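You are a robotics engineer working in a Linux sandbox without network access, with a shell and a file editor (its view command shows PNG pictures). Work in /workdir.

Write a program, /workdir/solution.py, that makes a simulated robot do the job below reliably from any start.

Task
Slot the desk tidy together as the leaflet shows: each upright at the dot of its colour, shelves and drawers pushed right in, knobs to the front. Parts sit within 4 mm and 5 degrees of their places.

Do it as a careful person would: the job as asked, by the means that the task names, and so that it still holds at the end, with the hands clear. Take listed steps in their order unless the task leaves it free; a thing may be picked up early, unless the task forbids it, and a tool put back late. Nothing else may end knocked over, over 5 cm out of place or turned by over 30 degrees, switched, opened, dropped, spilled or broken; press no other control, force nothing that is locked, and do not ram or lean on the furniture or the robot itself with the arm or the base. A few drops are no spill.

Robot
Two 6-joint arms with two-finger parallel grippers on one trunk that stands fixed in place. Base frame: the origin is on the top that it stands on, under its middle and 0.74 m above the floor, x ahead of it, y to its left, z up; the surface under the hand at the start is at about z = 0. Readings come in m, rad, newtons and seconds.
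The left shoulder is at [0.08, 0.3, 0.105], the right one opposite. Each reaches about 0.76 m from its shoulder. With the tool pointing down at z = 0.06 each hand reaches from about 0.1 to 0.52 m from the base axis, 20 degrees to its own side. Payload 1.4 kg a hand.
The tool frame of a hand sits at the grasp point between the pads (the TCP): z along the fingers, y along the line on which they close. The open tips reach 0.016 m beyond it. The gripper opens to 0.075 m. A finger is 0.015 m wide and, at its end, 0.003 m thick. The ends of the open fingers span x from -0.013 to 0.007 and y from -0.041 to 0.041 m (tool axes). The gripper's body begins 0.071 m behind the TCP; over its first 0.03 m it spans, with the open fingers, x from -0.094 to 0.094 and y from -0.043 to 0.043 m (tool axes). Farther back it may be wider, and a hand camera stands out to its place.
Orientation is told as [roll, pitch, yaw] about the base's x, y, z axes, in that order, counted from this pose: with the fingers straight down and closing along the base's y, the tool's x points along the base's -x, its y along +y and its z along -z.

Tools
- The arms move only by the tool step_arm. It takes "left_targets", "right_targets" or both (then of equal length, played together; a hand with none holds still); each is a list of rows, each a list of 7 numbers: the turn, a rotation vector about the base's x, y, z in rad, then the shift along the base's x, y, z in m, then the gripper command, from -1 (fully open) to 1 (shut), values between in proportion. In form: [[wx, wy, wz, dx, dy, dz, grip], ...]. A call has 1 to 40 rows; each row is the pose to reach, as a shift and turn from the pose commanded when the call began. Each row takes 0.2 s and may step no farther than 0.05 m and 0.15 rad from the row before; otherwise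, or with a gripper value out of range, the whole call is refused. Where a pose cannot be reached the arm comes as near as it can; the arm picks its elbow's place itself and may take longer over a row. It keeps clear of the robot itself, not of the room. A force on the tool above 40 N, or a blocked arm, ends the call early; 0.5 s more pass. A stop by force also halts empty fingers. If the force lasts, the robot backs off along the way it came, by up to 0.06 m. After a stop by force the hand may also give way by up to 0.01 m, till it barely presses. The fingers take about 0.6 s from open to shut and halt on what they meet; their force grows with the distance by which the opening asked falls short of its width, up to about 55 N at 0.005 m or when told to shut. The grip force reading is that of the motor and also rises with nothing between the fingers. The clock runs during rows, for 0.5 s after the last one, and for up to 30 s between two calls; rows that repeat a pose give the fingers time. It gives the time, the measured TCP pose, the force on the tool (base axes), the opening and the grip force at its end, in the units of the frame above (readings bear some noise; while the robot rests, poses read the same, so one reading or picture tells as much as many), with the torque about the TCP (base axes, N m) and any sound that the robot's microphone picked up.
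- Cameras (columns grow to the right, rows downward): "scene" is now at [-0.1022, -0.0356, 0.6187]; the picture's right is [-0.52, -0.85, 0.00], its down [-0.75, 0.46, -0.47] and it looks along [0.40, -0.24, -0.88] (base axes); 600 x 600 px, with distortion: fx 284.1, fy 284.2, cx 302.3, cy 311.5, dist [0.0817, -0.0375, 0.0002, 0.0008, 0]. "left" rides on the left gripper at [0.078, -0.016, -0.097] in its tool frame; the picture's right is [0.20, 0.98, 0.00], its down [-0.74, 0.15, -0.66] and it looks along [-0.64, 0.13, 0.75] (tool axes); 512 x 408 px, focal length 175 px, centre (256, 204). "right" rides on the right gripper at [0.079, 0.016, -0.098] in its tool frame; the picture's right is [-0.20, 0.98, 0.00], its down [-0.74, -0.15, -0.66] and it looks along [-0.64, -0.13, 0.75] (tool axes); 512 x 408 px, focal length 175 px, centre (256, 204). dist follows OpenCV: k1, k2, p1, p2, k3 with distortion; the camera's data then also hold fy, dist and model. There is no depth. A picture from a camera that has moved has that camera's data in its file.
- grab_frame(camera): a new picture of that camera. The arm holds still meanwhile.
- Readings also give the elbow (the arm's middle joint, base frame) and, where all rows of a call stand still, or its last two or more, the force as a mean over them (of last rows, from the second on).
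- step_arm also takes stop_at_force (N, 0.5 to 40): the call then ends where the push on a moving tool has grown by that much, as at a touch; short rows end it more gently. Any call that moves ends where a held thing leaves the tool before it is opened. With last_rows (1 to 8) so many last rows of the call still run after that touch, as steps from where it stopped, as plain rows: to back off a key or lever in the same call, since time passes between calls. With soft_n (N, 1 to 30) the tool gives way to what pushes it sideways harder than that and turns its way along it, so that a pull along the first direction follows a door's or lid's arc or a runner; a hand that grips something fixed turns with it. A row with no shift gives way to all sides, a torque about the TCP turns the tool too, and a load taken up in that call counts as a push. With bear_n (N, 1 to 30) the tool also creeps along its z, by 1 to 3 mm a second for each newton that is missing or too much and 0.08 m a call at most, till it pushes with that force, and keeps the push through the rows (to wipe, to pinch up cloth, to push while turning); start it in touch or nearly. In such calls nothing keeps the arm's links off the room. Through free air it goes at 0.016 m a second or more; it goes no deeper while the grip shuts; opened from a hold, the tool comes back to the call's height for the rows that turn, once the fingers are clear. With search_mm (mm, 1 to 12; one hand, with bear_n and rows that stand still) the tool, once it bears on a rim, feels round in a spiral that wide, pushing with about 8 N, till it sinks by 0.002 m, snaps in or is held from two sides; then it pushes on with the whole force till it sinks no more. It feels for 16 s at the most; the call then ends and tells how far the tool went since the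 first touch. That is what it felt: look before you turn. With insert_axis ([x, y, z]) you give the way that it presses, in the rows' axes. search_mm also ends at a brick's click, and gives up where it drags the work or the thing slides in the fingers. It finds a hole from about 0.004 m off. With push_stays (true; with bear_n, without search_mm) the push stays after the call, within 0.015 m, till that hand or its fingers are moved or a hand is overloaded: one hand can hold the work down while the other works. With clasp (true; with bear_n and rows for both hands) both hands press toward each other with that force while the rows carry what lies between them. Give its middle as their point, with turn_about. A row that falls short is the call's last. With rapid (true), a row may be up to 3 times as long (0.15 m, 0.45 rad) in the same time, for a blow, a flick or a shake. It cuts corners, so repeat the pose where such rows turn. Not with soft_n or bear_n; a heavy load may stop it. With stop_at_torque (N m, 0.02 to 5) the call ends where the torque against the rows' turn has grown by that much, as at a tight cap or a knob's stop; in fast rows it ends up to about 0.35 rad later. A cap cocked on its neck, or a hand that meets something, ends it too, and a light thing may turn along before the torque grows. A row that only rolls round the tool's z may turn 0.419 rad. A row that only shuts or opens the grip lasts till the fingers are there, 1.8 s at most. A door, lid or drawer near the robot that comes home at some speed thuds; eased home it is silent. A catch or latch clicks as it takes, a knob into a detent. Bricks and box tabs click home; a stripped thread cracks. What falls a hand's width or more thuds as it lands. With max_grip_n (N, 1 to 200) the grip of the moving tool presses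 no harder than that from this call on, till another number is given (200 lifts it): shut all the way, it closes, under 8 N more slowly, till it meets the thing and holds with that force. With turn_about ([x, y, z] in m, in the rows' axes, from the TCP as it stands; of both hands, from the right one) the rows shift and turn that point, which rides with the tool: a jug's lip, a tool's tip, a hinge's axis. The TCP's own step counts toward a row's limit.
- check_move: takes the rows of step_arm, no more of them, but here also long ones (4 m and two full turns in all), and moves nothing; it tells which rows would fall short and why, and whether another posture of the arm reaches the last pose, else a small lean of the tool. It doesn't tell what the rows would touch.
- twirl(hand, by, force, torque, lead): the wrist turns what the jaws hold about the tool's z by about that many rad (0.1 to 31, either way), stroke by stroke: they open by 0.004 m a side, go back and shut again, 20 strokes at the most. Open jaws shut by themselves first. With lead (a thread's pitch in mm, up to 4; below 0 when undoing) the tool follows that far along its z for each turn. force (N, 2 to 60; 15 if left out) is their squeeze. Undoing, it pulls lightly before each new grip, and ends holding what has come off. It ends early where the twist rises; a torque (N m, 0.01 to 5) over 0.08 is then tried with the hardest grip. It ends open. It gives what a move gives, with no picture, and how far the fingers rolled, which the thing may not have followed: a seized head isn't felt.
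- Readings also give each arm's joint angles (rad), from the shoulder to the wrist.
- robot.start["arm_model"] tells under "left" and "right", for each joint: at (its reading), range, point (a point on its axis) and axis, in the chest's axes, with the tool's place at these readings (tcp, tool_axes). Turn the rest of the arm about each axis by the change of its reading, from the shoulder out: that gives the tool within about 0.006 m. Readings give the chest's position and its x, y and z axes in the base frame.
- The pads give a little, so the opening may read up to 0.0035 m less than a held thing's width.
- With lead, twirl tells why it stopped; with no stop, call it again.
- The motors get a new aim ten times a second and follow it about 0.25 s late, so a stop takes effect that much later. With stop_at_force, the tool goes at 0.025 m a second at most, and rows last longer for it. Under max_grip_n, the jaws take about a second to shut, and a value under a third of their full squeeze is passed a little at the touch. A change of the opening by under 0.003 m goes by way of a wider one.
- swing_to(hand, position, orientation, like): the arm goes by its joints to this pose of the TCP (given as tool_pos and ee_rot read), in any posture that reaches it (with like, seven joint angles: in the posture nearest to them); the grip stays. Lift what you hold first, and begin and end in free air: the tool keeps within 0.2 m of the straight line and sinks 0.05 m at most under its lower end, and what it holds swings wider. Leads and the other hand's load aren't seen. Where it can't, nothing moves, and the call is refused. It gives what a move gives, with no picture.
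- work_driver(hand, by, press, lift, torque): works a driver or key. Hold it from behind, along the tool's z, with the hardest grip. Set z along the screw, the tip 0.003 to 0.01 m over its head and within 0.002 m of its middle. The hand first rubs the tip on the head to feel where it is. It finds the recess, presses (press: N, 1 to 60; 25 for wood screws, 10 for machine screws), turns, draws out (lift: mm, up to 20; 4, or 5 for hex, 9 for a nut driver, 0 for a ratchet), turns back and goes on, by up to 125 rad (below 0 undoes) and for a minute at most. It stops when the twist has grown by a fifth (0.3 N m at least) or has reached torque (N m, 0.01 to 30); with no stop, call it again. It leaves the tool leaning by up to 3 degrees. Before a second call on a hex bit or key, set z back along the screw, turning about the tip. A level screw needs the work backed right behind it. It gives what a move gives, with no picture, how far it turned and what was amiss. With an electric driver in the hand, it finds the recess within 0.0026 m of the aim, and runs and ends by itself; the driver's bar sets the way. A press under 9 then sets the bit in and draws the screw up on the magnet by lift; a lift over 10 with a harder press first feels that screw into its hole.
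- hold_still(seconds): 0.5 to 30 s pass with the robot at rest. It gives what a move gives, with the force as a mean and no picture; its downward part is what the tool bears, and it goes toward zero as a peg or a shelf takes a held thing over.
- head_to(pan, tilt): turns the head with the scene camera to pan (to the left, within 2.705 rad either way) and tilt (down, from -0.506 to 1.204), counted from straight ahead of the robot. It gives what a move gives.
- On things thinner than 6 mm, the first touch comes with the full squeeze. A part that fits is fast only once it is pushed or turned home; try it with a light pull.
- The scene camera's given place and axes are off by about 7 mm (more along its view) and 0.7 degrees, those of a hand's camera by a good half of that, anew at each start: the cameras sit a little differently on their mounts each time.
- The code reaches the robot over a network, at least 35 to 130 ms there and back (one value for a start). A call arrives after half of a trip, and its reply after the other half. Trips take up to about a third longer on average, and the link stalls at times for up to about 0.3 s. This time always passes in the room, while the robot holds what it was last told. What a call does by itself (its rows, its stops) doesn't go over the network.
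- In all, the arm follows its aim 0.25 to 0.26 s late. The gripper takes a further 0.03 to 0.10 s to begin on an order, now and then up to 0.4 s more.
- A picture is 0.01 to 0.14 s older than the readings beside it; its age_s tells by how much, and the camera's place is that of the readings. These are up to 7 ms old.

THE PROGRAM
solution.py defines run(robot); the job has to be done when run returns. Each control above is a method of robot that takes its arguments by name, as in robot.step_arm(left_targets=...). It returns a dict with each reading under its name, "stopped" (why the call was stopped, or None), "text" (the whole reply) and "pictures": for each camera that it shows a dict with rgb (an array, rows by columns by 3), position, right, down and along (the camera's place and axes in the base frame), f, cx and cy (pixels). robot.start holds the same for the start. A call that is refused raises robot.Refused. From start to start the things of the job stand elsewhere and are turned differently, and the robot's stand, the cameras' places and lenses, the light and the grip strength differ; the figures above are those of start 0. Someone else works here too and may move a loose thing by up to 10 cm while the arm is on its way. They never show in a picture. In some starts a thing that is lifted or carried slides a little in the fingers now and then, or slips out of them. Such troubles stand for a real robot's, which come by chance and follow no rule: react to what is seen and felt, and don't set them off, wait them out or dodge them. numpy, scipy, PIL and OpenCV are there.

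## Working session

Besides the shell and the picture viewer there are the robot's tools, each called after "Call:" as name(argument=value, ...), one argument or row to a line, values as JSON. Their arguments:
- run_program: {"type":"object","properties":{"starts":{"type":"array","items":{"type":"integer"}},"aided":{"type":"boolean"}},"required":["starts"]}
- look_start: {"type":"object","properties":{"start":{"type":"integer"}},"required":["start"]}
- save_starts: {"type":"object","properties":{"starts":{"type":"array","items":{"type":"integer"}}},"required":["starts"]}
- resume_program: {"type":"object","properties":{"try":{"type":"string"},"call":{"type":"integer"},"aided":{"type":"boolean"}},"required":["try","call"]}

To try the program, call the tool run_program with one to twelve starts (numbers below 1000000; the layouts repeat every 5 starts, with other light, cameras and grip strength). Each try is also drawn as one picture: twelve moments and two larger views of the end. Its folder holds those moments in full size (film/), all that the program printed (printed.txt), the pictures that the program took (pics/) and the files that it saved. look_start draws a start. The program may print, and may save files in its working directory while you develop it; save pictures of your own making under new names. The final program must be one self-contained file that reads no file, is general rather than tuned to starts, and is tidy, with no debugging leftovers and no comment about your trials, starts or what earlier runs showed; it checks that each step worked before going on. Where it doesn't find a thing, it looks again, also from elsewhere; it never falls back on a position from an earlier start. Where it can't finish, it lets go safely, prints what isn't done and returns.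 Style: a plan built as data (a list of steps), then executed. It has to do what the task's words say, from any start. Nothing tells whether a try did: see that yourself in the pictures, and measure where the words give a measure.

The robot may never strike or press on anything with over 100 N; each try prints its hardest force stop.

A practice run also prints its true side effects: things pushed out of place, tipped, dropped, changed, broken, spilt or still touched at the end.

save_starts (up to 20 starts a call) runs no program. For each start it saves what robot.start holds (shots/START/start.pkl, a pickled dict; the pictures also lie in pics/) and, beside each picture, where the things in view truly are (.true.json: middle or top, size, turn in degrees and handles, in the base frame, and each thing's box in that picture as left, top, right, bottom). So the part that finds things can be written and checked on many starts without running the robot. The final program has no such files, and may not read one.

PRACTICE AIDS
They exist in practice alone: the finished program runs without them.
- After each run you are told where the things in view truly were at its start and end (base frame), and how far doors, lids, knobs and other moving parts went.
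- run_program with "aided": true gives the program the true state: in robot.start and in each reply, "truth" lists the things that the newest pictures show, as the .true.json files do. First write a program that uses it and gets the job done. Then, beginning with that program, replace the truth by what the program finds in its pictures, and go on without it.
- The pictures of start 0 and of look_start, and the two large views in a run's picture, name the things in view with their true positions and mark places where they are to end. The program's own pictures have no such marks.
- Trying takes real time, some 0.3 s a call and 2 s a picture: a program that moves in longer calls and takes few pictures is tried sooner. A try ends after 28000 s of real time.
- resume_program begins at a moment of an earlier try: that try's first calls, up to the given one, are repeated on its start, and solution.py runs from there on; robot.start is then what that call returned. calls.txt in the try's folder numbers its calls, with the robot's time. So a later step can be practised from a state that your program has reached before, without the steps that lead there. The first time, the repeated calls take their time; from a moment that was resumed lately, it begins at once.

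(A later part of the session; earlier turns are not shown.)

```bash
cd /workdir; cat src/f_room.py src/g_arm.py
```

```text
# ---------------------------------------------------------------- the things on the table, and ways round them

class Thing:
    """Something that stands on the table, sits in another thing or is held by an arm.

    seat is its pose in its carrier, or as the last picture showed it; place is the best guess from all
    pictures of where it stands on the table.
    """

    def __init__(self, name, shape):
        self.name, self.shape = name, shape
        self.carrier, self.seat, self.place = None, None, None

    def put(self, carrier, seat):
        self.carrier, self.seat = carrier, seat
        self.place = flattened(seat) if carrier is None else None

    def correct(self, amounts):
        if self.place is not None:
            self.put(None, screw(self.twists @ amounts) @ self.place)

    @property
    def twists(self):
        return freedom(self.place, (1, 1, 0), (0, 0, 1))

    @property
    def pose(self):
        return self.seat if self.carrier is None else self.carrier.pose @ self.seat

    @property
    def root(self):
        return self.carrier.root if isinstance(self.carrier, Thing) else self

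    @property
    def body(self):
        return self.shape, self.pose

    @property
    def obstacle(self):
        return self.shape.hull, self.pose


def rod(first, last, radius):
    """A hull round a straight stretch."""
    ball = np.r_[np.eye(3), -np.eye(3), grid(*[(-0.6, 0.6)] * 3)] * radius
    return Hull(np.r_[first + ball, last + ball])


LINK_RADIUS, CAMERA_RADIUS, FAR = 0.045, 0.022, 0.04
TRUNK = [rod(0 * Z, 0.04 * Z, 0.06), rod(0.04 * Z, np.array([-0.12, 0, 0.6]), 0.04)]
WALL = Hull(grid((0.72, 0.9), (-1.5, 1.5), (0, 1.5)))
UNSEEN = Hull(grid((0.15, 0.55), (-1, 1), (0, 0.15)))
LEAFLET_PROFILE = ((0.505, 0), (0.6, 0.27), (0.8, 0.27), (0.8, 0))


def leaflet_zone(right, left):
    """The room that the leaflet would take along a stretch of the table's back."""
    return Hull(np.array([(x, y, z) for x, z in LEAFLET_PROFILE for y in (right, left)]))


def leaflet_zones(view):
    """The zones at the table's back where a picture does not show bare wood."""
    ys = np.arange(-1, 1, 0.02)
    wood = view.likeness_at(grid(np.arange(0.55, 0.68, 0.02), ys, [0.0]), view.blind)[:, PAINT_INDEX["table"]]
    covered = np.sort(wood.reshape(-1, len(ys)), axis=0)[-2] < 0.5
    ends = np.flatnonzero(np.diff(np.r_[0, covered, 0])).reshape(-1, 2)
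    return [leaflet_zone(ys[first] - 0.05, ys[last - 1] + 0.05) for first, last in ends]


@cache
def gripper_skin(opening_mm):
    """Points all over the fingers and the gripper's body, in the tool's frame."""
    return np.concatenate([Hull(lump).dots((7 if lump[:, 2].min() > -0.07 else 16) * MM)
                           for lump in gripper_lumps(opening_mm * MM)])


def gaps_to(obstacles, points, radius=0):
    """For each of some (hull, pose) pairs: the least distance to each row of points with their radii."""
    gaps, radius = np.full((len(obstacles), len(points)), FAR), np.broadcast_to(radius, points.shape[1])
    by_axis = np.ascontiguousarray(np.moveaxis(points, -1, 0), np.float32)
    reach = (radius + FAR).astype(np.float32)
    for least, (hull, pose) in zip(gaps, obstacles):
        corners, inside = apply(pose, hull.corners).astype(np.float32), True
        for values, low, high in zip(by_axis, corners.min(0), corners.max(0)):
            inside = inside & (values > low - reach) & (values < high + reach)
        row, point = np.nonzero(inside)
        if len(row):
            np.minimum.at(least, row, hull.distance(apply(inverse(pose), points[row, point])) - radius[point])
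    return gaps


class Sweep:
    """How near an arm, with its fingers at some opening and its load, comes to the table and some obstacles."""

    def __init__(self, arm, obstacles, opening, load=()):
        self.link, self.obstacles = arm.link, obstacles
        skin = [gripper_skin(round(opening / MM))] + [apply(seat, shape.hull.dots(12 * MM)) for shape, seat in load]
        stalk = np.linspace(arm.mount[:3, 3], (-0.02, 0, -0.13), 4)
        self.skin = np.concatenate(skin + [stalk])
        self.radius = np.r_[np.zeros(len(self.skin) - 4), [CAMERA_RADIUS] * 4, [LINK_RADIUS] * 13]

    def gaps(self, joints):
        """The distances to each obstacle, the arm's own column and the table (rows), for rows of joint angles."""
        pose, places = self.link.unfold(joints)
        steps = np.linspace(0, 1, 6)[:, None]
        points = np.concatenate([self.skin @ pose[:, :3, :3].transpose(0, 2, 1) + pose[:, None, :3, 3],
                                 places[:, :1] + steps[1:] * (places[:, 1:2] - places[:, :1]),
                                 places[:, 1:2] + steps * (places[:, 2:3] - places[:, 1:2]),
                                 places[:, 3:], (places[:, 2:3] + places[:, 3:]) / 2], axis=1)
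        own = gaps_to([self.link.column], points[:, :len(self.skin)], self.radius[:len(self.skin)])
        return np.vstack([gaps_to(self.obstacles, points, self.radius), own, (points[..., 2] - self.radius).min(1) + 2 * MM])

    def exits(self, joints):
        """Joint angles on straight lines out from a pose: up, and along the gap between the fingers."""
        pose = self.link.pose(joints)
        along = cross(pose[:3, 1], Z)
        poses = [shift(*far * (ahead * along + up * Z)) @ pose @ spin(y=far * lean)
                 for ahead, up in ((0, 1), (1, 0.1), (-1, 0.1), (0.7, 0.7), (-0.7, 0.7))
                 for far in (0.04, 0.1) for lean in (-3, 0, 3)]
        joints = self.link.joints(np.array(poses))
        return joints[leeway(joints) > 0]


class Route:
    """A search for a way through joint space that keeps a margin, or less from what is near at its ends."""

    def __init__(self, sweep, first, last, margin):
        self.sweep, self.ends, self.margin = sweep, np.array([first, last]), margin
        gaps = sweep.gaps(self.ends)
        self.end_margins = np.minimum(gaps - 3 * MM, gaps / 2)[:, None]
        self.random = np.random.default_rng(0)

    def is_free(self, joints):
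        margins = self.end_margins + 0.08 * norm((joints[:, None] - self.ends) * JOINT_LEVER)
        return np.all(self.sweep.gaps(joints) >= np.minimum(margins.min(-1), self.margin), axis=0)

    def joins(self, first, last):
        line = np.linspace(first, last, 2 + int(np.abs(last - first) @ JOINT_LEVER / 0.02))
        return self.is_free(line[2::5]).all() and self.is_free(line).all() if len(line) > 8 else self.is_free(line).all()

    def grow(self, tree):
        """Adds free branches to a tree, which is a list of ways from its root."""
        tips, count = np.array([way[-1] for way in tree]), 24
        chosen = self.random.integers(len(tree))
        line = self.ends[0] + self.random.uniform(0, 1, (count, 1)) * (self.ends[1] - self.ends[0])
        aims = np.r_[line + self.random.normal((0, -0.3, -0.2, -0.2, 0, 0), (0.4, 0.4, 0.4, 0.6, 0.3, 0.4), (count, 6)),
                     self.sweep.exits(tips[chosen])[::1 if len(tree) == 1 else 2]]
        parents = norm((aims[:, None] - tips) * JOINT_LEVER).argmin(1)
        parents[count:] = chosen
        steps = np.clip(aims, JOINT_RANGE[0] + 0.04, JOINT_RANGE[1] - 0.04) - tips[parents]
        steps *= np.minimum(1, 0.2 / (np.abs(steps) @ JOINT_LEVER + 1e-9))[:, None]
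        lines = tips[parents, None] + np.linspace(0.1, 1, 10)[:, None] * steps[:, None]
        reached = self.is_free(lines.reshape(-1, 6)).reshape(-1, 10).cumprod(1).sum(1)
        grown = [tree[parent] + [line[free - 1]] for parent, line, free in zip(parents, lines, reached) if free > 2]
        tree += grown
        return grown

    def shortened(self, way):
        for _ in range(3):
            points = [*np.linspace(way[:-1], way[1:], 3, endpoint=False, axis=1).reshape(-1, 6), way[-1]]
            way, here = [points[0]], 0
            while here < len(points) - 1:
                here = next((k for k in range(len(points) - 1, here + 1, -1) if self.joins(points[here], points[k])), here + 1)
                way.append(points[here])
            way = way[::-1]
        return way[::-1]

    def corners(self, rounds):
        """The corners of a free way, or None."""
        if self.joins(*self.ends):
            return self.ends
        trees = [[[end]] for end in self.ends]
        for side in islice(cycle((0, 1)), rounds):
            grown, others = self.grow(trees[side]), trees[1 - side]
            tips = np.array([way[-1] for way in others])
            for near in [grown[index] for index in self.random.permutation(len(grown))[:8]]:
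                far = others[np.argmin(norm((tips - near[-1]) * JOINT_LEVER) + self.random.uniform(0, 0.15, len(tips)))]
                if self.joins(near[-1], far[-1]):
                    return self.shortened((near + far[::-1])[::1 - 2 * side])
        debug("route failed", self.margin, self.end_margins.min(0), [len(tree) for tree in trees], *self.ends)
        return None


# ---------------------------------------------------------------- moving an arm

WIDEST = 0.075


class Trouble(Exception):
    """A step cannot go on as it was meant to."""


class Arm:
    """One arm, steered by its joints. told is the linkage as the robot takes it, link as the pictures teach it.

    aim is the command, less the arm's sag. way tells in which direction each joint last moved, and
    shunned lists postures that did not work.
    """

    def __init__(self, robot, hand):
        self.robot, self.hand = robot, hand
        self.told, self.link = Linkage(hand), Linkage(hand)
        self.take(robot.start)
        self.aim, self.way = self.joints, np.zeros(6)
        self.width, self.shunned = self.opening, np.empty((0, 6))
        self.given_mount = inverse(self.pose) @ View(robot.start["pictures"][hand]).read
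        self.mount, self.calibrated = self.given_mount, False

    def take(self, reply):
        rotation = Rotation.from_euler("xyz", reply[self.hand + "_ee_rot"]).as_matrix() @ TOOL_DOWN
        self.joints = self.told.joints(frame(rotation, reply[self.hand + "_tool_pos"]))
        self.opening = reply[self.hand + "_opening"]
        self.force = np.array(reply[self.hand + "_contact_force"])
        self.reply = reply

    @property
    def pose(self):
        return self.link.pose(self.joints)

    @property
    def camera(self):
        return self.pose @ self.mount

    @property
    def twists(self):
        return self.link.corrections(self.joints)

    @property
    def give(self):
        """Twists for how far the camera may be bent away from its pose in free air."""
        return np.c_[freedom(self.camera, 0.7, 0.1), self.link.twists(self.joints) * 0.2 * DEG]

    def correct(self, amounts):
        self.link.correct(amounts)

    def shun(self, joints):
        self.shunned = np.vstack([self.shunned, joints])

    def send(self, commands):
        """Plays rows of joint angles; tells whether they all ran."""
        commands = list(np.clip(commands, JOINT_RANGE[0] + 0.005, JOINT_RANGE[1] - 0.005))
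        while commands:
            rows = [self.aim]
            while commands and len(rows) <= 40:
                step = pose_twist(inverse(self.told.pose(rows[-1])) @ self.told.pose(commands[0]))
                size = max(norm(step[:3]) / 0.042, norm(step[3:]) / 0.13)
                rows.append(commands.pop(0) if size <= 1 else rows[-1] + (commands[0] - rows[-1]) / np.ceil(size))
            start, *poses = self.told.pose(np.array(rows))
            grip = np.clip(1 - 2 * self.width / WIDEST, -1, 1)
            targets = [[*turn_vector(pose @ inverse(start)), *(pose - start)[:3, 3], grip] for pose in poses]
            try:
                self.take(self.robot.step_arm(**{self.hand + "_targets": np.array(targets).tolist()}))
            except self.robot.Refused as refusal:
                raise Trouble(f"the {self.hand} arm refuses a move") from refusal
            self.aim = rows[-1]
            trace(self)
            if self.reply["stopped"] or "out of reach" in self.reply["text"]:
                self.shun(self.aim)
                self.aim, self.way = self.joints, np.zeros(6)
            if self.reply["stopped"]:
                return False
        return True

    def follow(self, path):
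        """Goes along rows of joint angles, leading each joint by what its friction swallows."""
        commands, before = [], self.joints
        for joints in path:
            onward = (joints - before) * self.way > 0
            moving = onward | (np.abs(joints - before) > 1.2e-3)
            self.way = np.where(moving, np.sign(joints - before), self.way)
            before = np.where(moving, joints, before)
            commands.append(joints + self.way * self.link.friction(joints))
        return self.send(commands + commands[-1:])

    def move(self, path):
        """Follows a path through free air, and learns the sag from where the joints come to rest."""
        if not self.follow(path):
            raise Trouble(f"the {self.hand} arm was stopped on its way")
        self.aim = np.where(self.way != 0, self.joints + self.way * self.link.friction(self.joints), self.aim)

    def solve(self, poses):
        joints = self.link.joints(np.array(poses))
        if leeway(joints).min() < -0.08:
            raise Trouble(f"the {self.hand} arm cannot reach there")
        return joints

    def straight(self, pose, step=0.008):
        """Joint angles along the straight line to a pose."""
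        start = self.pose
        twist = pose_twist(inverse(start) @ pose)
        count = 1 + int(max(norm(twist[:3]), 0.2 * norm(twist[3:])) / step)
        return self.solve([between(start, pose, (k + 1) / count) for k in range(count)])

    def glide(self, pose, step=0.008):
        self.move(self.straight(pose, step))

    def settle(self, pose, point=(0, 0, 0), tolerance=0.9 * MM):
        """In free air: goes straight to a pose and trims the joints until a point of the tool is there; gives the miss."""
        for _ in range(4):
            self.glide(pose)
            miss = max(norm(apply(self.pose, point) - apply(pose, point)),
                       0.12 * norm(turn_vector(inverse(pose) @ self.pose)))
            debug("  settle", (self.link.joints(pose) - self.joints) * 1000, self.way, round(miss / MM, 2))
            if miss < tolerance:
                break
        return miss

    def press(self, poses, point, forces):
        """In touch: goes on from the first of some poses, the soft joints wound up to push at a point of the tool."""
        path, commands = self.solve(poses), []
        for before, joints, force in zip(path, path[1:], forces[1:]):
            giving = np.linalg.solve(self.link.twists(joints), np.r_[force * 0.3 * MM, 0, 0, 0])
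            lead = np.clip((joints - before + giving) / 6e-4, -1, 1) * self.link.friction(joints)
            commands.append(joints + lead + force @ self.link.levers(joints, point) / STIFFNESS)
        self.way = np.zeros(6)
        if not self.send(commands + commands[-1:]):
            raise Trouble(f"the {self.hand} arm was stopped")

    def relax(self):
        self.way = np.zeros(6)
        self.send([self.joints] * 2)

    def set_fingers(self, width):
        if width != self.width:
            self.width = width
            self.send([self.aim] * 3)

    def find_fingers(self, view):
        """Learns from a picture of the open fingers where the camera truly sits."""
        view.pose = self.given_mount
        fingers = [(Wires(finger_lines(self.hand, self.opening)), np.eye(4))]
        fit = Fit(view, fingers, freedom(view.pose, (3, 3, 5), 0.3), reach=30)
        debug("fingers", self.hand, round(fit.quality, 2), tw(inverse(view.pose) @ inverse(fit.motion) @ view.pose))
        if fit.quality > 0.6:
            self.mount, self.calibrated = inverse(fit.motion) @ self.given_mount, True

    def look(self):
        view = View(self.robot.grab_frame(camera=self.hand)["pictures"][self.hand])
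        self.joints = self.told.joints(view.read @ inverse(self.given_mount))
        if not self.calibrated and self.opening > 0.06:
            self.find_fingers(view)
        view.pose = self.camera
        view.blind = view.covered(apply(self.pose, gripper_lumps(self.opening)), 1)
        return view

    def hulls(self):
        pose, places = self.link.unfold(self.joints)
        links = [rod(first, last, LINK_RADIUS) for first, last in zip(places, places[1:])]
        hand = Hull(np.r_[gripper_lumps(self.opening).reshape(-1, 3), self.mount[None, :3, 3] + (0.02, 0, 0)])
        return [(hull, np.eye(4)) for hull in links] + [self.link.column, (hand, pose)]


class Head:
    """The scene camera, with what the pictures teach about how it sits."""

    def __init__(self, robot, arms):
        self.robot, self.arms = robot, arms
        self.read, self.fix = np.eye(4), np.eye(4)

    @property
    def camera(self):
        return self.read @ self.fix

    @property
    def twists(self):
        return freedom(self.camera, 1, 1)

    @property
    def give(self):
        return freedom(self.camera, 0.7, 0.1)

    def correct(self, amounts):
        self.fix = self.fix @ twist_pose(amounts * np.repeat((MM, DEG), 3))

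    def look(self):
        view = View(self.robot.grab_frame(camera="scene")["pictures"]["scene"])
        self.read = view.read
        view.pose = self.camera
        view.blind = view.covered([apply(pose, hull.corners) for arm in self.arms for hull, pose in arm.hulls()], 4)
        return view
```

```bash
cd /workdir; cat src/h_bench.py src/i_survey.py src/j_kinds.py
```

```text
# ---------------------------------------------------------------- what is known of the table

PARKED = np.array([-0.3, -0.87, 1.9, -0.5, 1.57, 0.0])
PARKED_ARM = Hull(grid((-0.2, 0.14), (0.22, 0.38), (0, 0.7)))
SHELVES = ("shelf 1", "shelf 2", "shelf 3")
STANDING = ("base", "long holder", "short holder", "shelf rest", "pink drawer", "mint drawer", "purple drawer")
SURE, LIKELY = 0.72, 0.41


def grip_pose(point, facing, lean):
    """A tool pose at a point (mm): camera facing that way round z, fingers leaning the same way (degrees)."""
    return at(*point) @ spin(z=facing * DEG) @ spin(y=-lean * DEG) @ frame(TOOL_DOWN)


def hand_room(arm, poses):
    """For many tool poses: the joints' leeway, or less near the robot's own body and in shunned postures."""
    joints = arm.link.joints(poses)
    told, places = arm.told.unfold(np.nan_to_num(joints))
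    points = np.stack([places[..., 2, :], places[..., 3, :], (told @ arm.mount)[..., :3, 3], told[..., :3, 3]], axis=-2)
    trunk = np.hypot(points[..., 0] + 0.22 * np.maximum(points[..., 2] - 0.04, 0), points[..., 1]) - 0.04
    gaps = np.min([trunk, COLUMN.distance(points - arm.told.foot),
                   PARKED_ARM.distance(points * (1, -arm.link.side, 1))], axis=0)
    gaps -= (LINK_RADIUS, LINK_RADIUS, CAMERA_RADIUS, 0.03)
    shunned = np.any(norm((joints[..., None, :] - arm.shunned) * JOINT_LEVER) < 0.025, axis=-1)
    return np.minimum(np.minimum(leeway(joints), 4 * gaps.min(-1)), np.where(shunned, -0.035, 1))


def unpacked_kit():
    """All things by name, the parts sitting in their holders."""
    shapes = {"base": base_shape(), "back board": board_shape(), "panda rail": rail_shape(),
              "lemon panel": panel_shape(), "shelf rest": rest_shape(),
              "long holder": Shape([block(-125, 125, -55, 55, 0, 20, "pine")]),
              "short holder": Shape([block(-80, 80, -50, 50, 0, 20, "pine")])}
    for colour, grooves in zip(SLOT_X, ((0, 1), (1, "panel"), ("panel", 2), (2, 0))):
        shapes[colour + " upright"] = upright_shape(colour, *grooves)
    shapes.update({name: shelf_shape() for name in SHELVES})
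    shapes.update({paint + " drawer": drawer_shape(paint) for paint in ("pink", "mint", "purple")})
    things = {name: Thing(name, shape) for name, shape in shapes.items()}
    for name, seat in (("lemon panel", at(0, -36, 5)), ("panda rail", at(0, 0, 5)), ("back board", at(0, 36, 0))):
        things[name].put(things["long holder"], seat)
    for colour, x in zip(SLOT_X, (-57, -19, 19, 57)):
        things[colour + " upright"].put(things["short holder"], at(x))
    for name, x in zip(SHELVES, (-88, 0, 88)):
        things[name].put(things["shelf rest"], at(x, 0, 14))
    return things


class Doubt:
    """The joint uncertainty (mm, degrees) of the arms' offsets, the scene camera's seat and the things' places."""

    def __init__(self, spreads):
        ends = np.cumsum([len(values) for values in spreads.values()])
        self.span = {owner: np.arange(end - len(spreads[owner]), end) for owner, end in zip(spreads, ends)}
        self.matrix = np.diag(np.concatenate(list(spreads.values())) ** 2.0)

    def widen(self, owner, spreads):
        self.matrix[self.span[owner], self.span[owner]] += np.square(spreads)

    def rows(self, eye, thing):
        """How each error would move a thing in the picture of a camera, as twists."""
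        rows = np.zeros((6, len(self.matrix)))
        rows[:, self.span[eye]], rows[:, self.span[thing]] = -eye.twists, thing.twists
        return rows

    def spreads(self, owner):
        """Independent corrections (columns), each one spread large."""
        return np.linalg.cholesky(self.matrix[np.ix_(self.span[owner], self.span[owner])])

    def tilt(self, eye):
        """By how many degrees a camera may be turned from its pose."""
        return np.linalg.norm(eye.twists[3:] @ self.spreads(eye)) / np.sqrt(3) / DEG

    def explains(self, eye, thing, twist, noise):
        rows = self.rows(eye, thing)
        return twist @ np.linalg.solve(rows @ self.matrix @ rows.T + noise, twist) < 20

    def learn(self, eye, thing, twist, noise):
        """Shares out a seen misplacement among its likely causes; a surprising one means that the thing moved."""
        rows = self.rows(eye, thing)
        for spread in (0, 3, 10, 60):
            self.widen(thing, (spread, spread, spread / 2))
            if self.explains(eye, thing, twist, noise):
                break
        else:
            rows[:, self.span[eye]] = 0
        expected = rows @ self.matrix @ rows.T + noise
        debug("  learn", thing.name, spread, round(twist @ np.linalg.solve(expected, twist), 1))
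        gain = np.linalg.solve(expected, rows @ self.matrix).T
        self.matrix = self.matrix - gain @ expected @ gain.T
        for owner, span in self.span.items():
            owner.correct(gain[span] @ twist)


class Bench:
    """The arms, the things, and the looking and travelling that every step needs.

    hold is the hold on the part that is being carried, if any; fitted tells which part each step has put in.
    """

    def __init__(self, robot):
        self.robot = robot
        self.arms = [Arm(robot, hand) for hand in HANDS]
        self.things = unpacked_kit()
        self.base, self.hold, self.fitted = self.things["base"], None, {}
        self.head, self.zones = Head(robot, self.arms), [leaflet_zone(-1, 1)]
        self.doubt = Doubt({self.head: (6, 6, 9, 0.7, 0.7, 0.7),
                            **{arm: (0.7, 0.7, 1, 3, 2.3, 3.3, 2, 2, 2) for arm in self.arms},
                            **{thing: (0, 0, 0) for thing in self.things.values()}})

    def known(self):
        return [thing for thing in self.things.values() if thing.root.seat is not None]

    def standing(self):
        return [thing for thing in self.known() if thing.carrier is None]

    def carried(self, carrier):
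        return [thing for thing in self.things.values() if thing.carrier is carrier]

    def loose(self, names):
        """Those of some parts that are not in the tidy yet."""
        return [self.things[name] for name in names if self.things[name].carrier is not self.base]

    def group(self, root, pose):
        """The bodies of a thing and of what sits in it, if it stood at a pose."""
        return [(root.shape, pose)] + [(thing.shape, pose @ thing.seat) for thing in self.carried(root)]

    def strangers(self, root):
        return [thing.body for thing in self.known() if thing.root is not root]

    def other(self, arm):
        return self.arms[1 - self.arms.index(arm)]

    def obstacles(self, but=()):
        unseen = [UNSEEN] * (len(self.known()) < len(self.things))
        fixtures = [(hull, np.eye(4)) for hull in (*TRUNK, WALL, *self.zones, *unseen)]
        return fixtures + [thing.obstacle for thing in self.known() if thing not in but]

    # ------------------------------------------------------------ travelling

    def travel(self, arm, joints):
        load = self.carried(arm)
        sweep = Sweep(arm, self.obstacles(load) + self.other(arm).hulls(), max(arm.opening, arm.width),
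                      [(thing.shape, thing.seat) for thing in load])
        for margin, rounds in ((0.025, 24), (0.016, 50), (0.009, 120)):
            corners = Route(sweep, arm.joints, joints, margin).corners(rounds)
            if corners is not None:
                break
        else:
            raise Trouble(f"there is no free way for the {arm.hand} arm")
        debug("travel", arm.hand, margin, len(corners), round(norm(np.diff(corners, axis=0) * JOINT_LEVER).sum(), 2), joints)
        path = []
        for first, last in zip(corners, corners[1:]):
            count = 4 + int(norm((last - first) * JOINT_LEVER) / 0.026)
            path += list(first + np.sin(np.linspace(0, np.pi / 2, count + 1)[1:, None]) ** 2 * (last - first))
        arm.move(path)

    def park(self, arm):
        if np.abs(arm.joints - PARKED).max() > 0.15:
            self.travel(arm, PARKED)

    def stand_back(self):
        for arm in self.arms:
            self.park(arm)

    def reach(self, arm, pose):
        """Takes a hand to a pose, or one leaned a little from it, with the other arm out of the way."""
        self.park(self.other(arm))
        self.travel(arm, arm.solve(arm.link.eased(pose)))

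    # ------------------------------------------------------------ looking

    def stand(self, thing, pose, spread):
        """Takes a thing to stand at a pose, give or take some millimetres."""
        thing.put(None, pose)
        self.doubt.widen(thing, (spread, spread, spread / 2))

    def locate(self, view, root, area, tilt):
        """The likeliest pose of a thing in an area of the table, and the share of its outline that is found there."""
        others, found = self.strangers(root), [(0.0, 0.0, np.eye(4))]
        hidden = view.blind | view.covered([apply(pose, shape.hull.corners) for shape, pose in others], 0)
        turned = spin(z=-np.pi / 2 if root.place is None else heading(root.place))
        for colour, place in likely_places(view, self.group(root, turned), hidden, area, 4):
            place = place @ turned
            pixels_per_mm = MM * view.focal[0] / norm(view.pose[:3, 3] - apply(place, root.shape.middle))
            fit = Fit(view, self.group(root, place), freedom(place, (4 + tilt, 4 + tilt, 4 * tilt), (tilt, tilt, 5)), others,
                      round(4 + (8 + 3 * tilt) * pixels_per_mm))
            if colour > 0.12 and fit.count > 30:
                found.append((fit.quality + colour, fit.quality, fit.motion @ place))
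            debug("   candidate", round(colour, 2), round(fit.quality, 2), fit.count, tw(place), tw(fit.motion @ place))
        _, quality, pose = max(found, key=lambda entry: entry[0])
        debug("locate", root.name, round(quality, 2), tw(pose))
        return pose, quality

    def find(self, eye, view, root, area=None, play=1):
        """Finds a standing thing in a camera's picture and learns from that; gives the share of its outline seen.

        It is sought where it stood, then in an area of the table (two corners) or else round its old place.
        play is how much the camera may be bent away from its pose, counted from that of a hand in free air.
        """
        noise = eye.give @ eye.give.T * play ** 2

        def aligned():
            view.pose = eye.camera
            rows, loose = self.doubt.rows(eye, root), freedom(root.place, (3, 3, 0), (0, 0, 1.2))
            spread = rows @ self.doubt.matrix @ rows.T + noise + loose @ loose.T
            fit = Fit(view, self.group(root, root.place), np.linalg.cholesky(spread), self.strangers(root),
                      6 if eye is self.head else 16)
            debug("find", getattr(eye, "hand", "head"), root.name, round(fit.quality, 2), fit.count, tw(inverse(root.place) @ fit.motion @ root.place))
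            keep("find", view, self.group(root, root.place), self.strangers(root), fit)
            return fit

        fit = None if root.place is None else aligned()
        if fit is None or fit.quality < 0.6:
            area = root.place[:2, 3] + [[-0.13], [0.13]] if area is None else area
            pose, quality = self.locate(view, root, area, max(self.doubt.tilt(eye), 0.7))
            if quality > max(LIKELY, fit.quality + 0.08 if fit else 0):
                debug("PLACED", root.name, tw(pose), tw(root.place) if fit else "")
                if fit is None or not self.doubt.explains(eye, root, unscrew(pose @ inverse(root.place)), 25 * noise):
                    self.stand(root, pose, 60)
                self.doubt.learn(eye, root, unscrew(pose @ inverse(root.place)), 25 * noise)
                fit = aligned()
        if fit is None or not fit.is_likely:
            return 0.0
        seen = inverse(view.pose) @ fit.motion @ root.place
        self.doubt.widen(root, (0.3, 0.3, 0.1))
        self.doubt.widen(eye, 0.01 if eye is self.head else 0.08)
        self.doubt.learn(eye, root, unscrew(fit.motion), (fit.doubt + noise) * (SURE / fit.quality) ** 4)
        view.pose = eye.camera
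        root.seat = root.place if eye is self.head else view.pose @ seen
        debug("  offsets", eye.link.offsets / DEG if eye is not self.head else tw(eye.fix), "place", tw(root.place)[[0, 1, 5]], "seen", tw(inverse(root.place) @ root.seat))
        return fit.quality

    def glance(self, area=None):
        """Looks over the whole table for things that are no longer where they were."""
        view = self.head.look()
        for root in self.standing():
            self.find(self.head, view, root, area)
        self.zones = leaflet_zones(view)
        debug("zones", [zone.bounds[:, 1].round(2) for zone in self.zones])

    def sight(self, arm, root, play=1):
        """Finds a standing thing in a new picture of a hand's camera, and gives that picture or None."""
        view = arm.look()
        if self.doubt.tilt(arm) > 1.2:
            spreads, groups = self.doubt.spreads(arm), [self.group(thing, thing.place) for thing in self.standing()]
            arm.correct(spreads @ likely_bearing(view, groups, arm.twists @ spreads))
            debug("bearing", arm.hand, arm.link.offsets / DEG)
        return view if self.find(arm, view, root, play=play) else None

    def refit(self, view, part, *spreads):
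        """Corrects a part's seat by a picture, trying wider (mm, degrees) spreads as needed; tells if it was found."""
        others, fits = [thing.body for thing in self.known() if thing is not part], []
        pixels_per_mm = MM * view.focal[0] / norm(view.pose[:3, 3] - apply(part.pose, part.shape.middle))
        for shifts, turns in spreads:
            reach = round(3 + 2 * pixels_per_mm * (np.max(shifts) + np.max(turns)))
            fits.append(Fit(view, [part.body], freedom(part.pose, shifts, turns), others, reach))
            debug("  refit", part.name, round(fits[-1].quality, 2), fits[-1].count, tw(inverse(part.pose) @ fits[-1].motion @ part.pose))
            keep("refit", view, [part.body], others, fits[-1])
            if fits[-1].quality > SURE:
                break
        fit = fits[int(np.argmax([fit.quality - 0.04 * rank for rank, fit in enumerate(fits)]))]
        if fit.quality > 0.35:
            part.seat = part.seat @ inverse(part.pose) @ fit.motion @ part.pose
        return fit.quality > 0.35

    def viewpoints(self, point, size=0.0, facing=None, best_lean=15):
        """Hands and free poses, the best first, from which a thing of some size at a point can be seen."""
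        options = []
        for arm, swing, lean, far in product(self.arms, range(-80, 81, 20), range(-15, 61, 15), (0.07, 0.11, 0.17)):
            outward = (point - arm.link.foot)[:2]
            ahead = np.arctan2(outward[1], outward[0]) if facing is None else facing
            pose = grip_pose(point / MM, ahead / DEG + swing, lean) @ shift(-0.2 * size, 0, -far)
            room = hand_room(arm, pose)
            if room > 0.05 and not self.carried(arm):
                cost = 0.003 * abs(lean - best_lean) + 0.002 * abs(swing) + 0.6 * abs(far - 0.1) + 0.3 * norm(outward)
                options.append((cost - min(room, 0.15), arm, pose))
        given = []
        for _, arm, pose in sorted(options, key=lambda option: option[0]):
            if all(apart(pose, earlier) > 0.08 for earlier in given) and \
                    Sweep(arm, self.obstacles(), arm.width).gaps(arm.solve([pose])).min() > 0.025:
                given.append(pose)
                yield arm, pose

    def inspect(self, root, accept=lambda view: True):
        """Looks at a standing thing from close by, from several sides if need be."""
        height = max(apply(pose, shape.hull.corners)[:, 2].max() for shape, pose in self.group(root, np.eye(4)))
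        for _ in range(2):
            for arm, pose in islice(self.viewpoints(apply(root.pose, 0.7 * height * Z), height), 3):
                self.reach(arm, pose)
                view = self.sight(arm, root)
                if view and accept(view):
                    return
            self.stand_back()
            self.glance(TABLE)
        raise Trouble(f"the {root.name} cannot be made out")


# ---------------------------------------------------------------- the first look round

ASIDE = np.array([0.9, 0.6, 0.7, 1.3, 1.57, 0.0])


def clear_the_view(bench):
    for arm in bench.arms:
        arm.find_fingers(View(bench.robot.start["pictures"][arm.hand]))
        arm.glide(arm.link.eased(shift(z=0.09) @ arm.pose), 0.015)
        arm.glide(arm.link.eased(shift(z=0.03) @ arm.pose, 0.3), 0.02)
    bench.stand_back()


def views_of_the_table(bench):
    """Cameras in turn, with the area to search: the head with the arms moved aside or itself turned, then the hands."""
    pan, tilt = bench.robot.start["head pan, tilt"]
    yield bench.head, TABLE
    for arm in sorted(bench.arms, key=lambda arm: -arm.link.side * pan):
        bench.travel(arm, ASIDE)
        yield bench.head, TABLE
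        bench.park(arm)
    for swing in (0.6, -0.6, 0):
        bench.robot.head_to(pan=pan + swing, tilt=tilt)
        yield bench.head, TABLE
    for y in sorted((0, -0.3, 0.3, -0.6, 0.6), key=lambda y: -y * pan):
        for arm, pose in islice(bench.viewpoints(np.array([0.3, y, 0.14]), 0.2), 2):
            bench.reach(arm, pose)
            yield arm, np.c_[TABLE[:, 0], (y - 0.25, y + 0.25)]


def sort_uprights(bench, view):
    """Reads the colour on top of each upright in the holder; tells whether all four are plain."""
    uprights = [bench.things[colour + " upright"] for colour in SLOT_X]
    seats, mark = [upright.seat for upright in uprights], grid((-1.5, 0, 1.5), (5, 9, 13), [148]) * MM
    votes = np.array([view.likeness_at(apply(upright.pose, mark), view.blind).mean(0) for upright in uprights])
    votes = votes[:, [PAINT_INDEX[colour] for colour in SLOT_X]]
    order = max(permutations(range(4)), key=lambda order: votes[order, range(4)].sum())
    debug("colours", order, votes[order, range(4)], votes.sum())
    for upright, place in zip(uprights, order):
        upright.seat = seats[place]
    return np.sort(votes[order, range(4)])[1] > 0.15


def survey(bench, step):
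    clear_the_view(bench)
    missing, doubtful = [bench.things[name] for name in STANDING], []
    for eye, area in views_of_the_table(bench):
        view = eye.look()
        for root in missing:
            if 0 < bench.find(eye, view, root, area) < (0.5 if eye is bench.head else 1):
                doubtful.append(root)
        missing = [root for root in missing if root.place is None]
        if not missing:
            break
    else:
        raise Trouble("not found: " + ", ".join(root.name for root in missing))
    for root in doubtful:
        bench.inspect(root)
    bench.inspect(bench.things["short holder"], partial(sort_uprights, bench))
    bench.inspect(bench.base)


# ---------------------------------------------------------------- how each kind of part is held and fitted

@dataclass(frozen=True, eq=False)
class Grip:
    """The tool's pose on a part, the fingers' opening round it and on it (mm), and the most that it is worth."""

    pose: np.ndarray
    opening: float
    thickness: float
    worth: float = 0.25


@dataclass(frozen=True, eq=False)
class Kind:
    """Lengths are in mm and angles in degrees; poses and points are in the part's own frame.

    end is the middle of the end that goes in first, with x across the part's thickness, y along the end and
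    z the way in. half is that end's half size, and depth the way from the slot's mouth to home.
    """

    grips: list
    lift: float
    end: np.ndarray = None
    half: tuple = (0, 0)
    depth: float = 0
    least_hold: float = 0
    run_up: float = 6
    stand_off: float = 0
    corners: tuple = ((1, 1), (-1, -1), (1, -1), (-1, 1))
    tilt: tuple = (6, 0)
    inset: tuple = (3, 0)
    backing: float = 0
    weigh: float = 0
    touch: tuple = (1.5, 1.5)
    force: float = 1.5
    wiggle: float = 0.7
    push_at: tuple = None
    spare_grips: tuple = ()
    offsets: tuple = (0, 0, -1, 1, 1, -1, 0, 0)
    straddle: float = 0

    @property
    def slides_level(self):
        return abs(self.end[2, 2]) < 0.5


def end_frame(point, across, way):
    return at(*point) @ frame(np.c_[across, cross(way, across), way])


def plate_grips(opening, *rows):
    """Grips from above on a plate that faces y, looking along it either way: (offset, height, lean)."""
    return [Grip(grip_pose((side * x, 0, z), 90 - 90 * side, lean), opening, 6) for x, z, lean in rows for side in (1, -1)]


def tip_grips(point, leans, *sizes, facing=90):
    """Grips told by the point where the fingertips come."""
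    return [Grip(grip_pose(point, facing, lean) @ at(z=-16), *sizes) for lean in leans]


def slot_grips(x, y, leans, *sizes):
    """Grips on the base with the fingers in two of its slots."""
    return [Grip(grip_pose((x, side * y - 3, 24), -90 * side, lean), *sizes) for lean in leans for side in (-1, 1)]


BASE = Kind(slot_grips(0, 0, (0, 12, 22, 30, -15), 69, 64) + slot_grips(-66.5, 0, (0, 15, -15), 56, 51, 0.06)
            + slot_grips(66.5, 0, (0, 15, -15), 56, 51, 0.06), 25)
BOARD = Kind(plate_grips(24, *[(-10, 92, lean) for lean in (12, 0, 25)], *[(-10, 108, lean) for lean in (38, -12, 50)],
                         (-50, 92, 12), (-50, 108, 38)), 26,
             end_frame((0, 0, 6), Y, -Z), (3, 80), 14, 14, tilt=(7, 3), inset=(3, 4), push_at=(0, 0, 124))
BOARD_TOP = replace(BOARD, end=end_frame((0, -3, 116), X, -Y), depth=6, force=1, push_at=(0, 3, 118))
UPRIGHT = Kind([Grip(grip_pose((0, y, z), facing, lean), 24, 9) for y, z, facing, lean in (
    (-8, 122, 90, 12), (-8, 124, 90, 0), (-12, 118, 90, 25), (-15, 115, 90, 37), (-20, 110, 90, 50), (-25, 105, 90, 62),
    (8, 126, -90, 0), (8, 126, -90, 15), (8, 126, -90, 30))], 26,
    end_frame((0, -3, 6), X, -Z), (4.5, 33), 14, 14, stand_off=25, corners=((1, 1), (-1, 1)), tilt=(7, 7), inset=(3, 0), backing=6, wiggle=1.2, push_at=(0, 9, 148))
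RAIL = Kind(plate_grips(24, (0, 48, 15), (0, 48, 0), (-10, 42, 15), (0, 48, 30), (0, 48, 45), (0, 50, 55), (0, 35, 0), (0, 35, 12), (-60, 32, 30), (-60, 32, 45)), 26,
            end_frame((0, 0, 14), Y, -Z), (3, 100), 14, 12, run_up=20, tilt=(8, 0), wiggle=0.5, push_at=(0, 0, 66),
            offsets=(0, 2, -2, 0, -3.5, 3.5, 1, -1), straddle=14)
PANEL = Kind(plate_grips(22, (0, 56, 28), (-10, 58, 15), (-15, 45, 15), (-15, 45, 30), (-22, 68, 0), (0, 56, 45), (-20, 34, 15), (8, 35, 0), (0, 35, 10)), 26,
             end_frame((0, 0, 0), Y, -Z), (3, 35), 103, 25, run_up=8, corners=((1, 1),), tilt=(1.5, 0), inset=(2, 0), touch=(-1, 0), push_at=(0, 0, 62))
SHELF = Kind([grip for lean, y in ((25, -39), (15, -39), (35, -37), (5, -38), (45, -34.5))
              for grip in tip_grips((0, y, -5), [lean], 72, 57)], 22,
             end_frame((0, 45, 3), -Z, Y), (3, 28.5), 90, 22,
             corners=((1, 1), (-1, 1)), tilt=(7, 0), touch=(3, 1), force=1, wiggle=1.2, push_at=(0, -45, 3),
             spare_grips=tip_grips((0, 38, -2), (0, -15, 15, -30), 72, 57) + tip_grips((0, 0, 2), (0, 15, 30, -15), 72, 57, 0.03))
DRAWER = Kind(tip_grips((0, -32, 8), (25, 35, 15, 45, 5), 68, 49), 22, end_frame((0, 44, 17.5), X, Y), (24.5, 17.5), 89, 34,
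              corners=((1, 1), (-1, 1)), tilt=(6, 6), inset=(2, 5), weigh=0.8, touch=(4, 0.6), force=1, push_at=(0, -56, 18),
              spare_grips=tip_grips((0, 0, 8), (0, 20, -20, 40), 68, 49) + tip_grips((0, 30, 8), (0, -20, -35), 68, 49)
              + [grip for x in (-23, 23) for grip in tip_grips((x, 0, 19), (0, 20, -20, 40), 16, 3, 0.05)]
              + [grip for facing in (0, 180) for grip in tip_grips((0, 42.5, 19), (0, 20), 16, 3, 0.05, facing=facing)])


@dataclass(frozen=True, eq=False)
class Step:
    """One line of the plan: an action, and for a part: which ones would do, their kind and the home in the base."""

    title: str
    action: object
    parts: tuple = ()
    kind: Kind = None
    home: np.ndarray = None

    @cached_property
    def mouth(self):
        """Where the part's leading end enters, in the base's frame."""
        return self.home @ self.kind.end @ at(z=-self.kind.depth)

    def seat(self, depth, corner=(0, 0)):
        """The part's pose in the base at some depth, tilted so that a corner leads."""
        tilt = np.multiply(self.kind.tilt, corner) * DEG
        return self.mouth @ at(z=depth) @ spin(tilt[1], -tilt[0]) @ inverse(self.kind.end)

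    def depth_of(self, seat):
        """How far in the middle of the leading end is, for a pose of the part in the base."""
        return (inverse(self.mouth) @ seat @ self.kind.end)[2, 3] / MM
```

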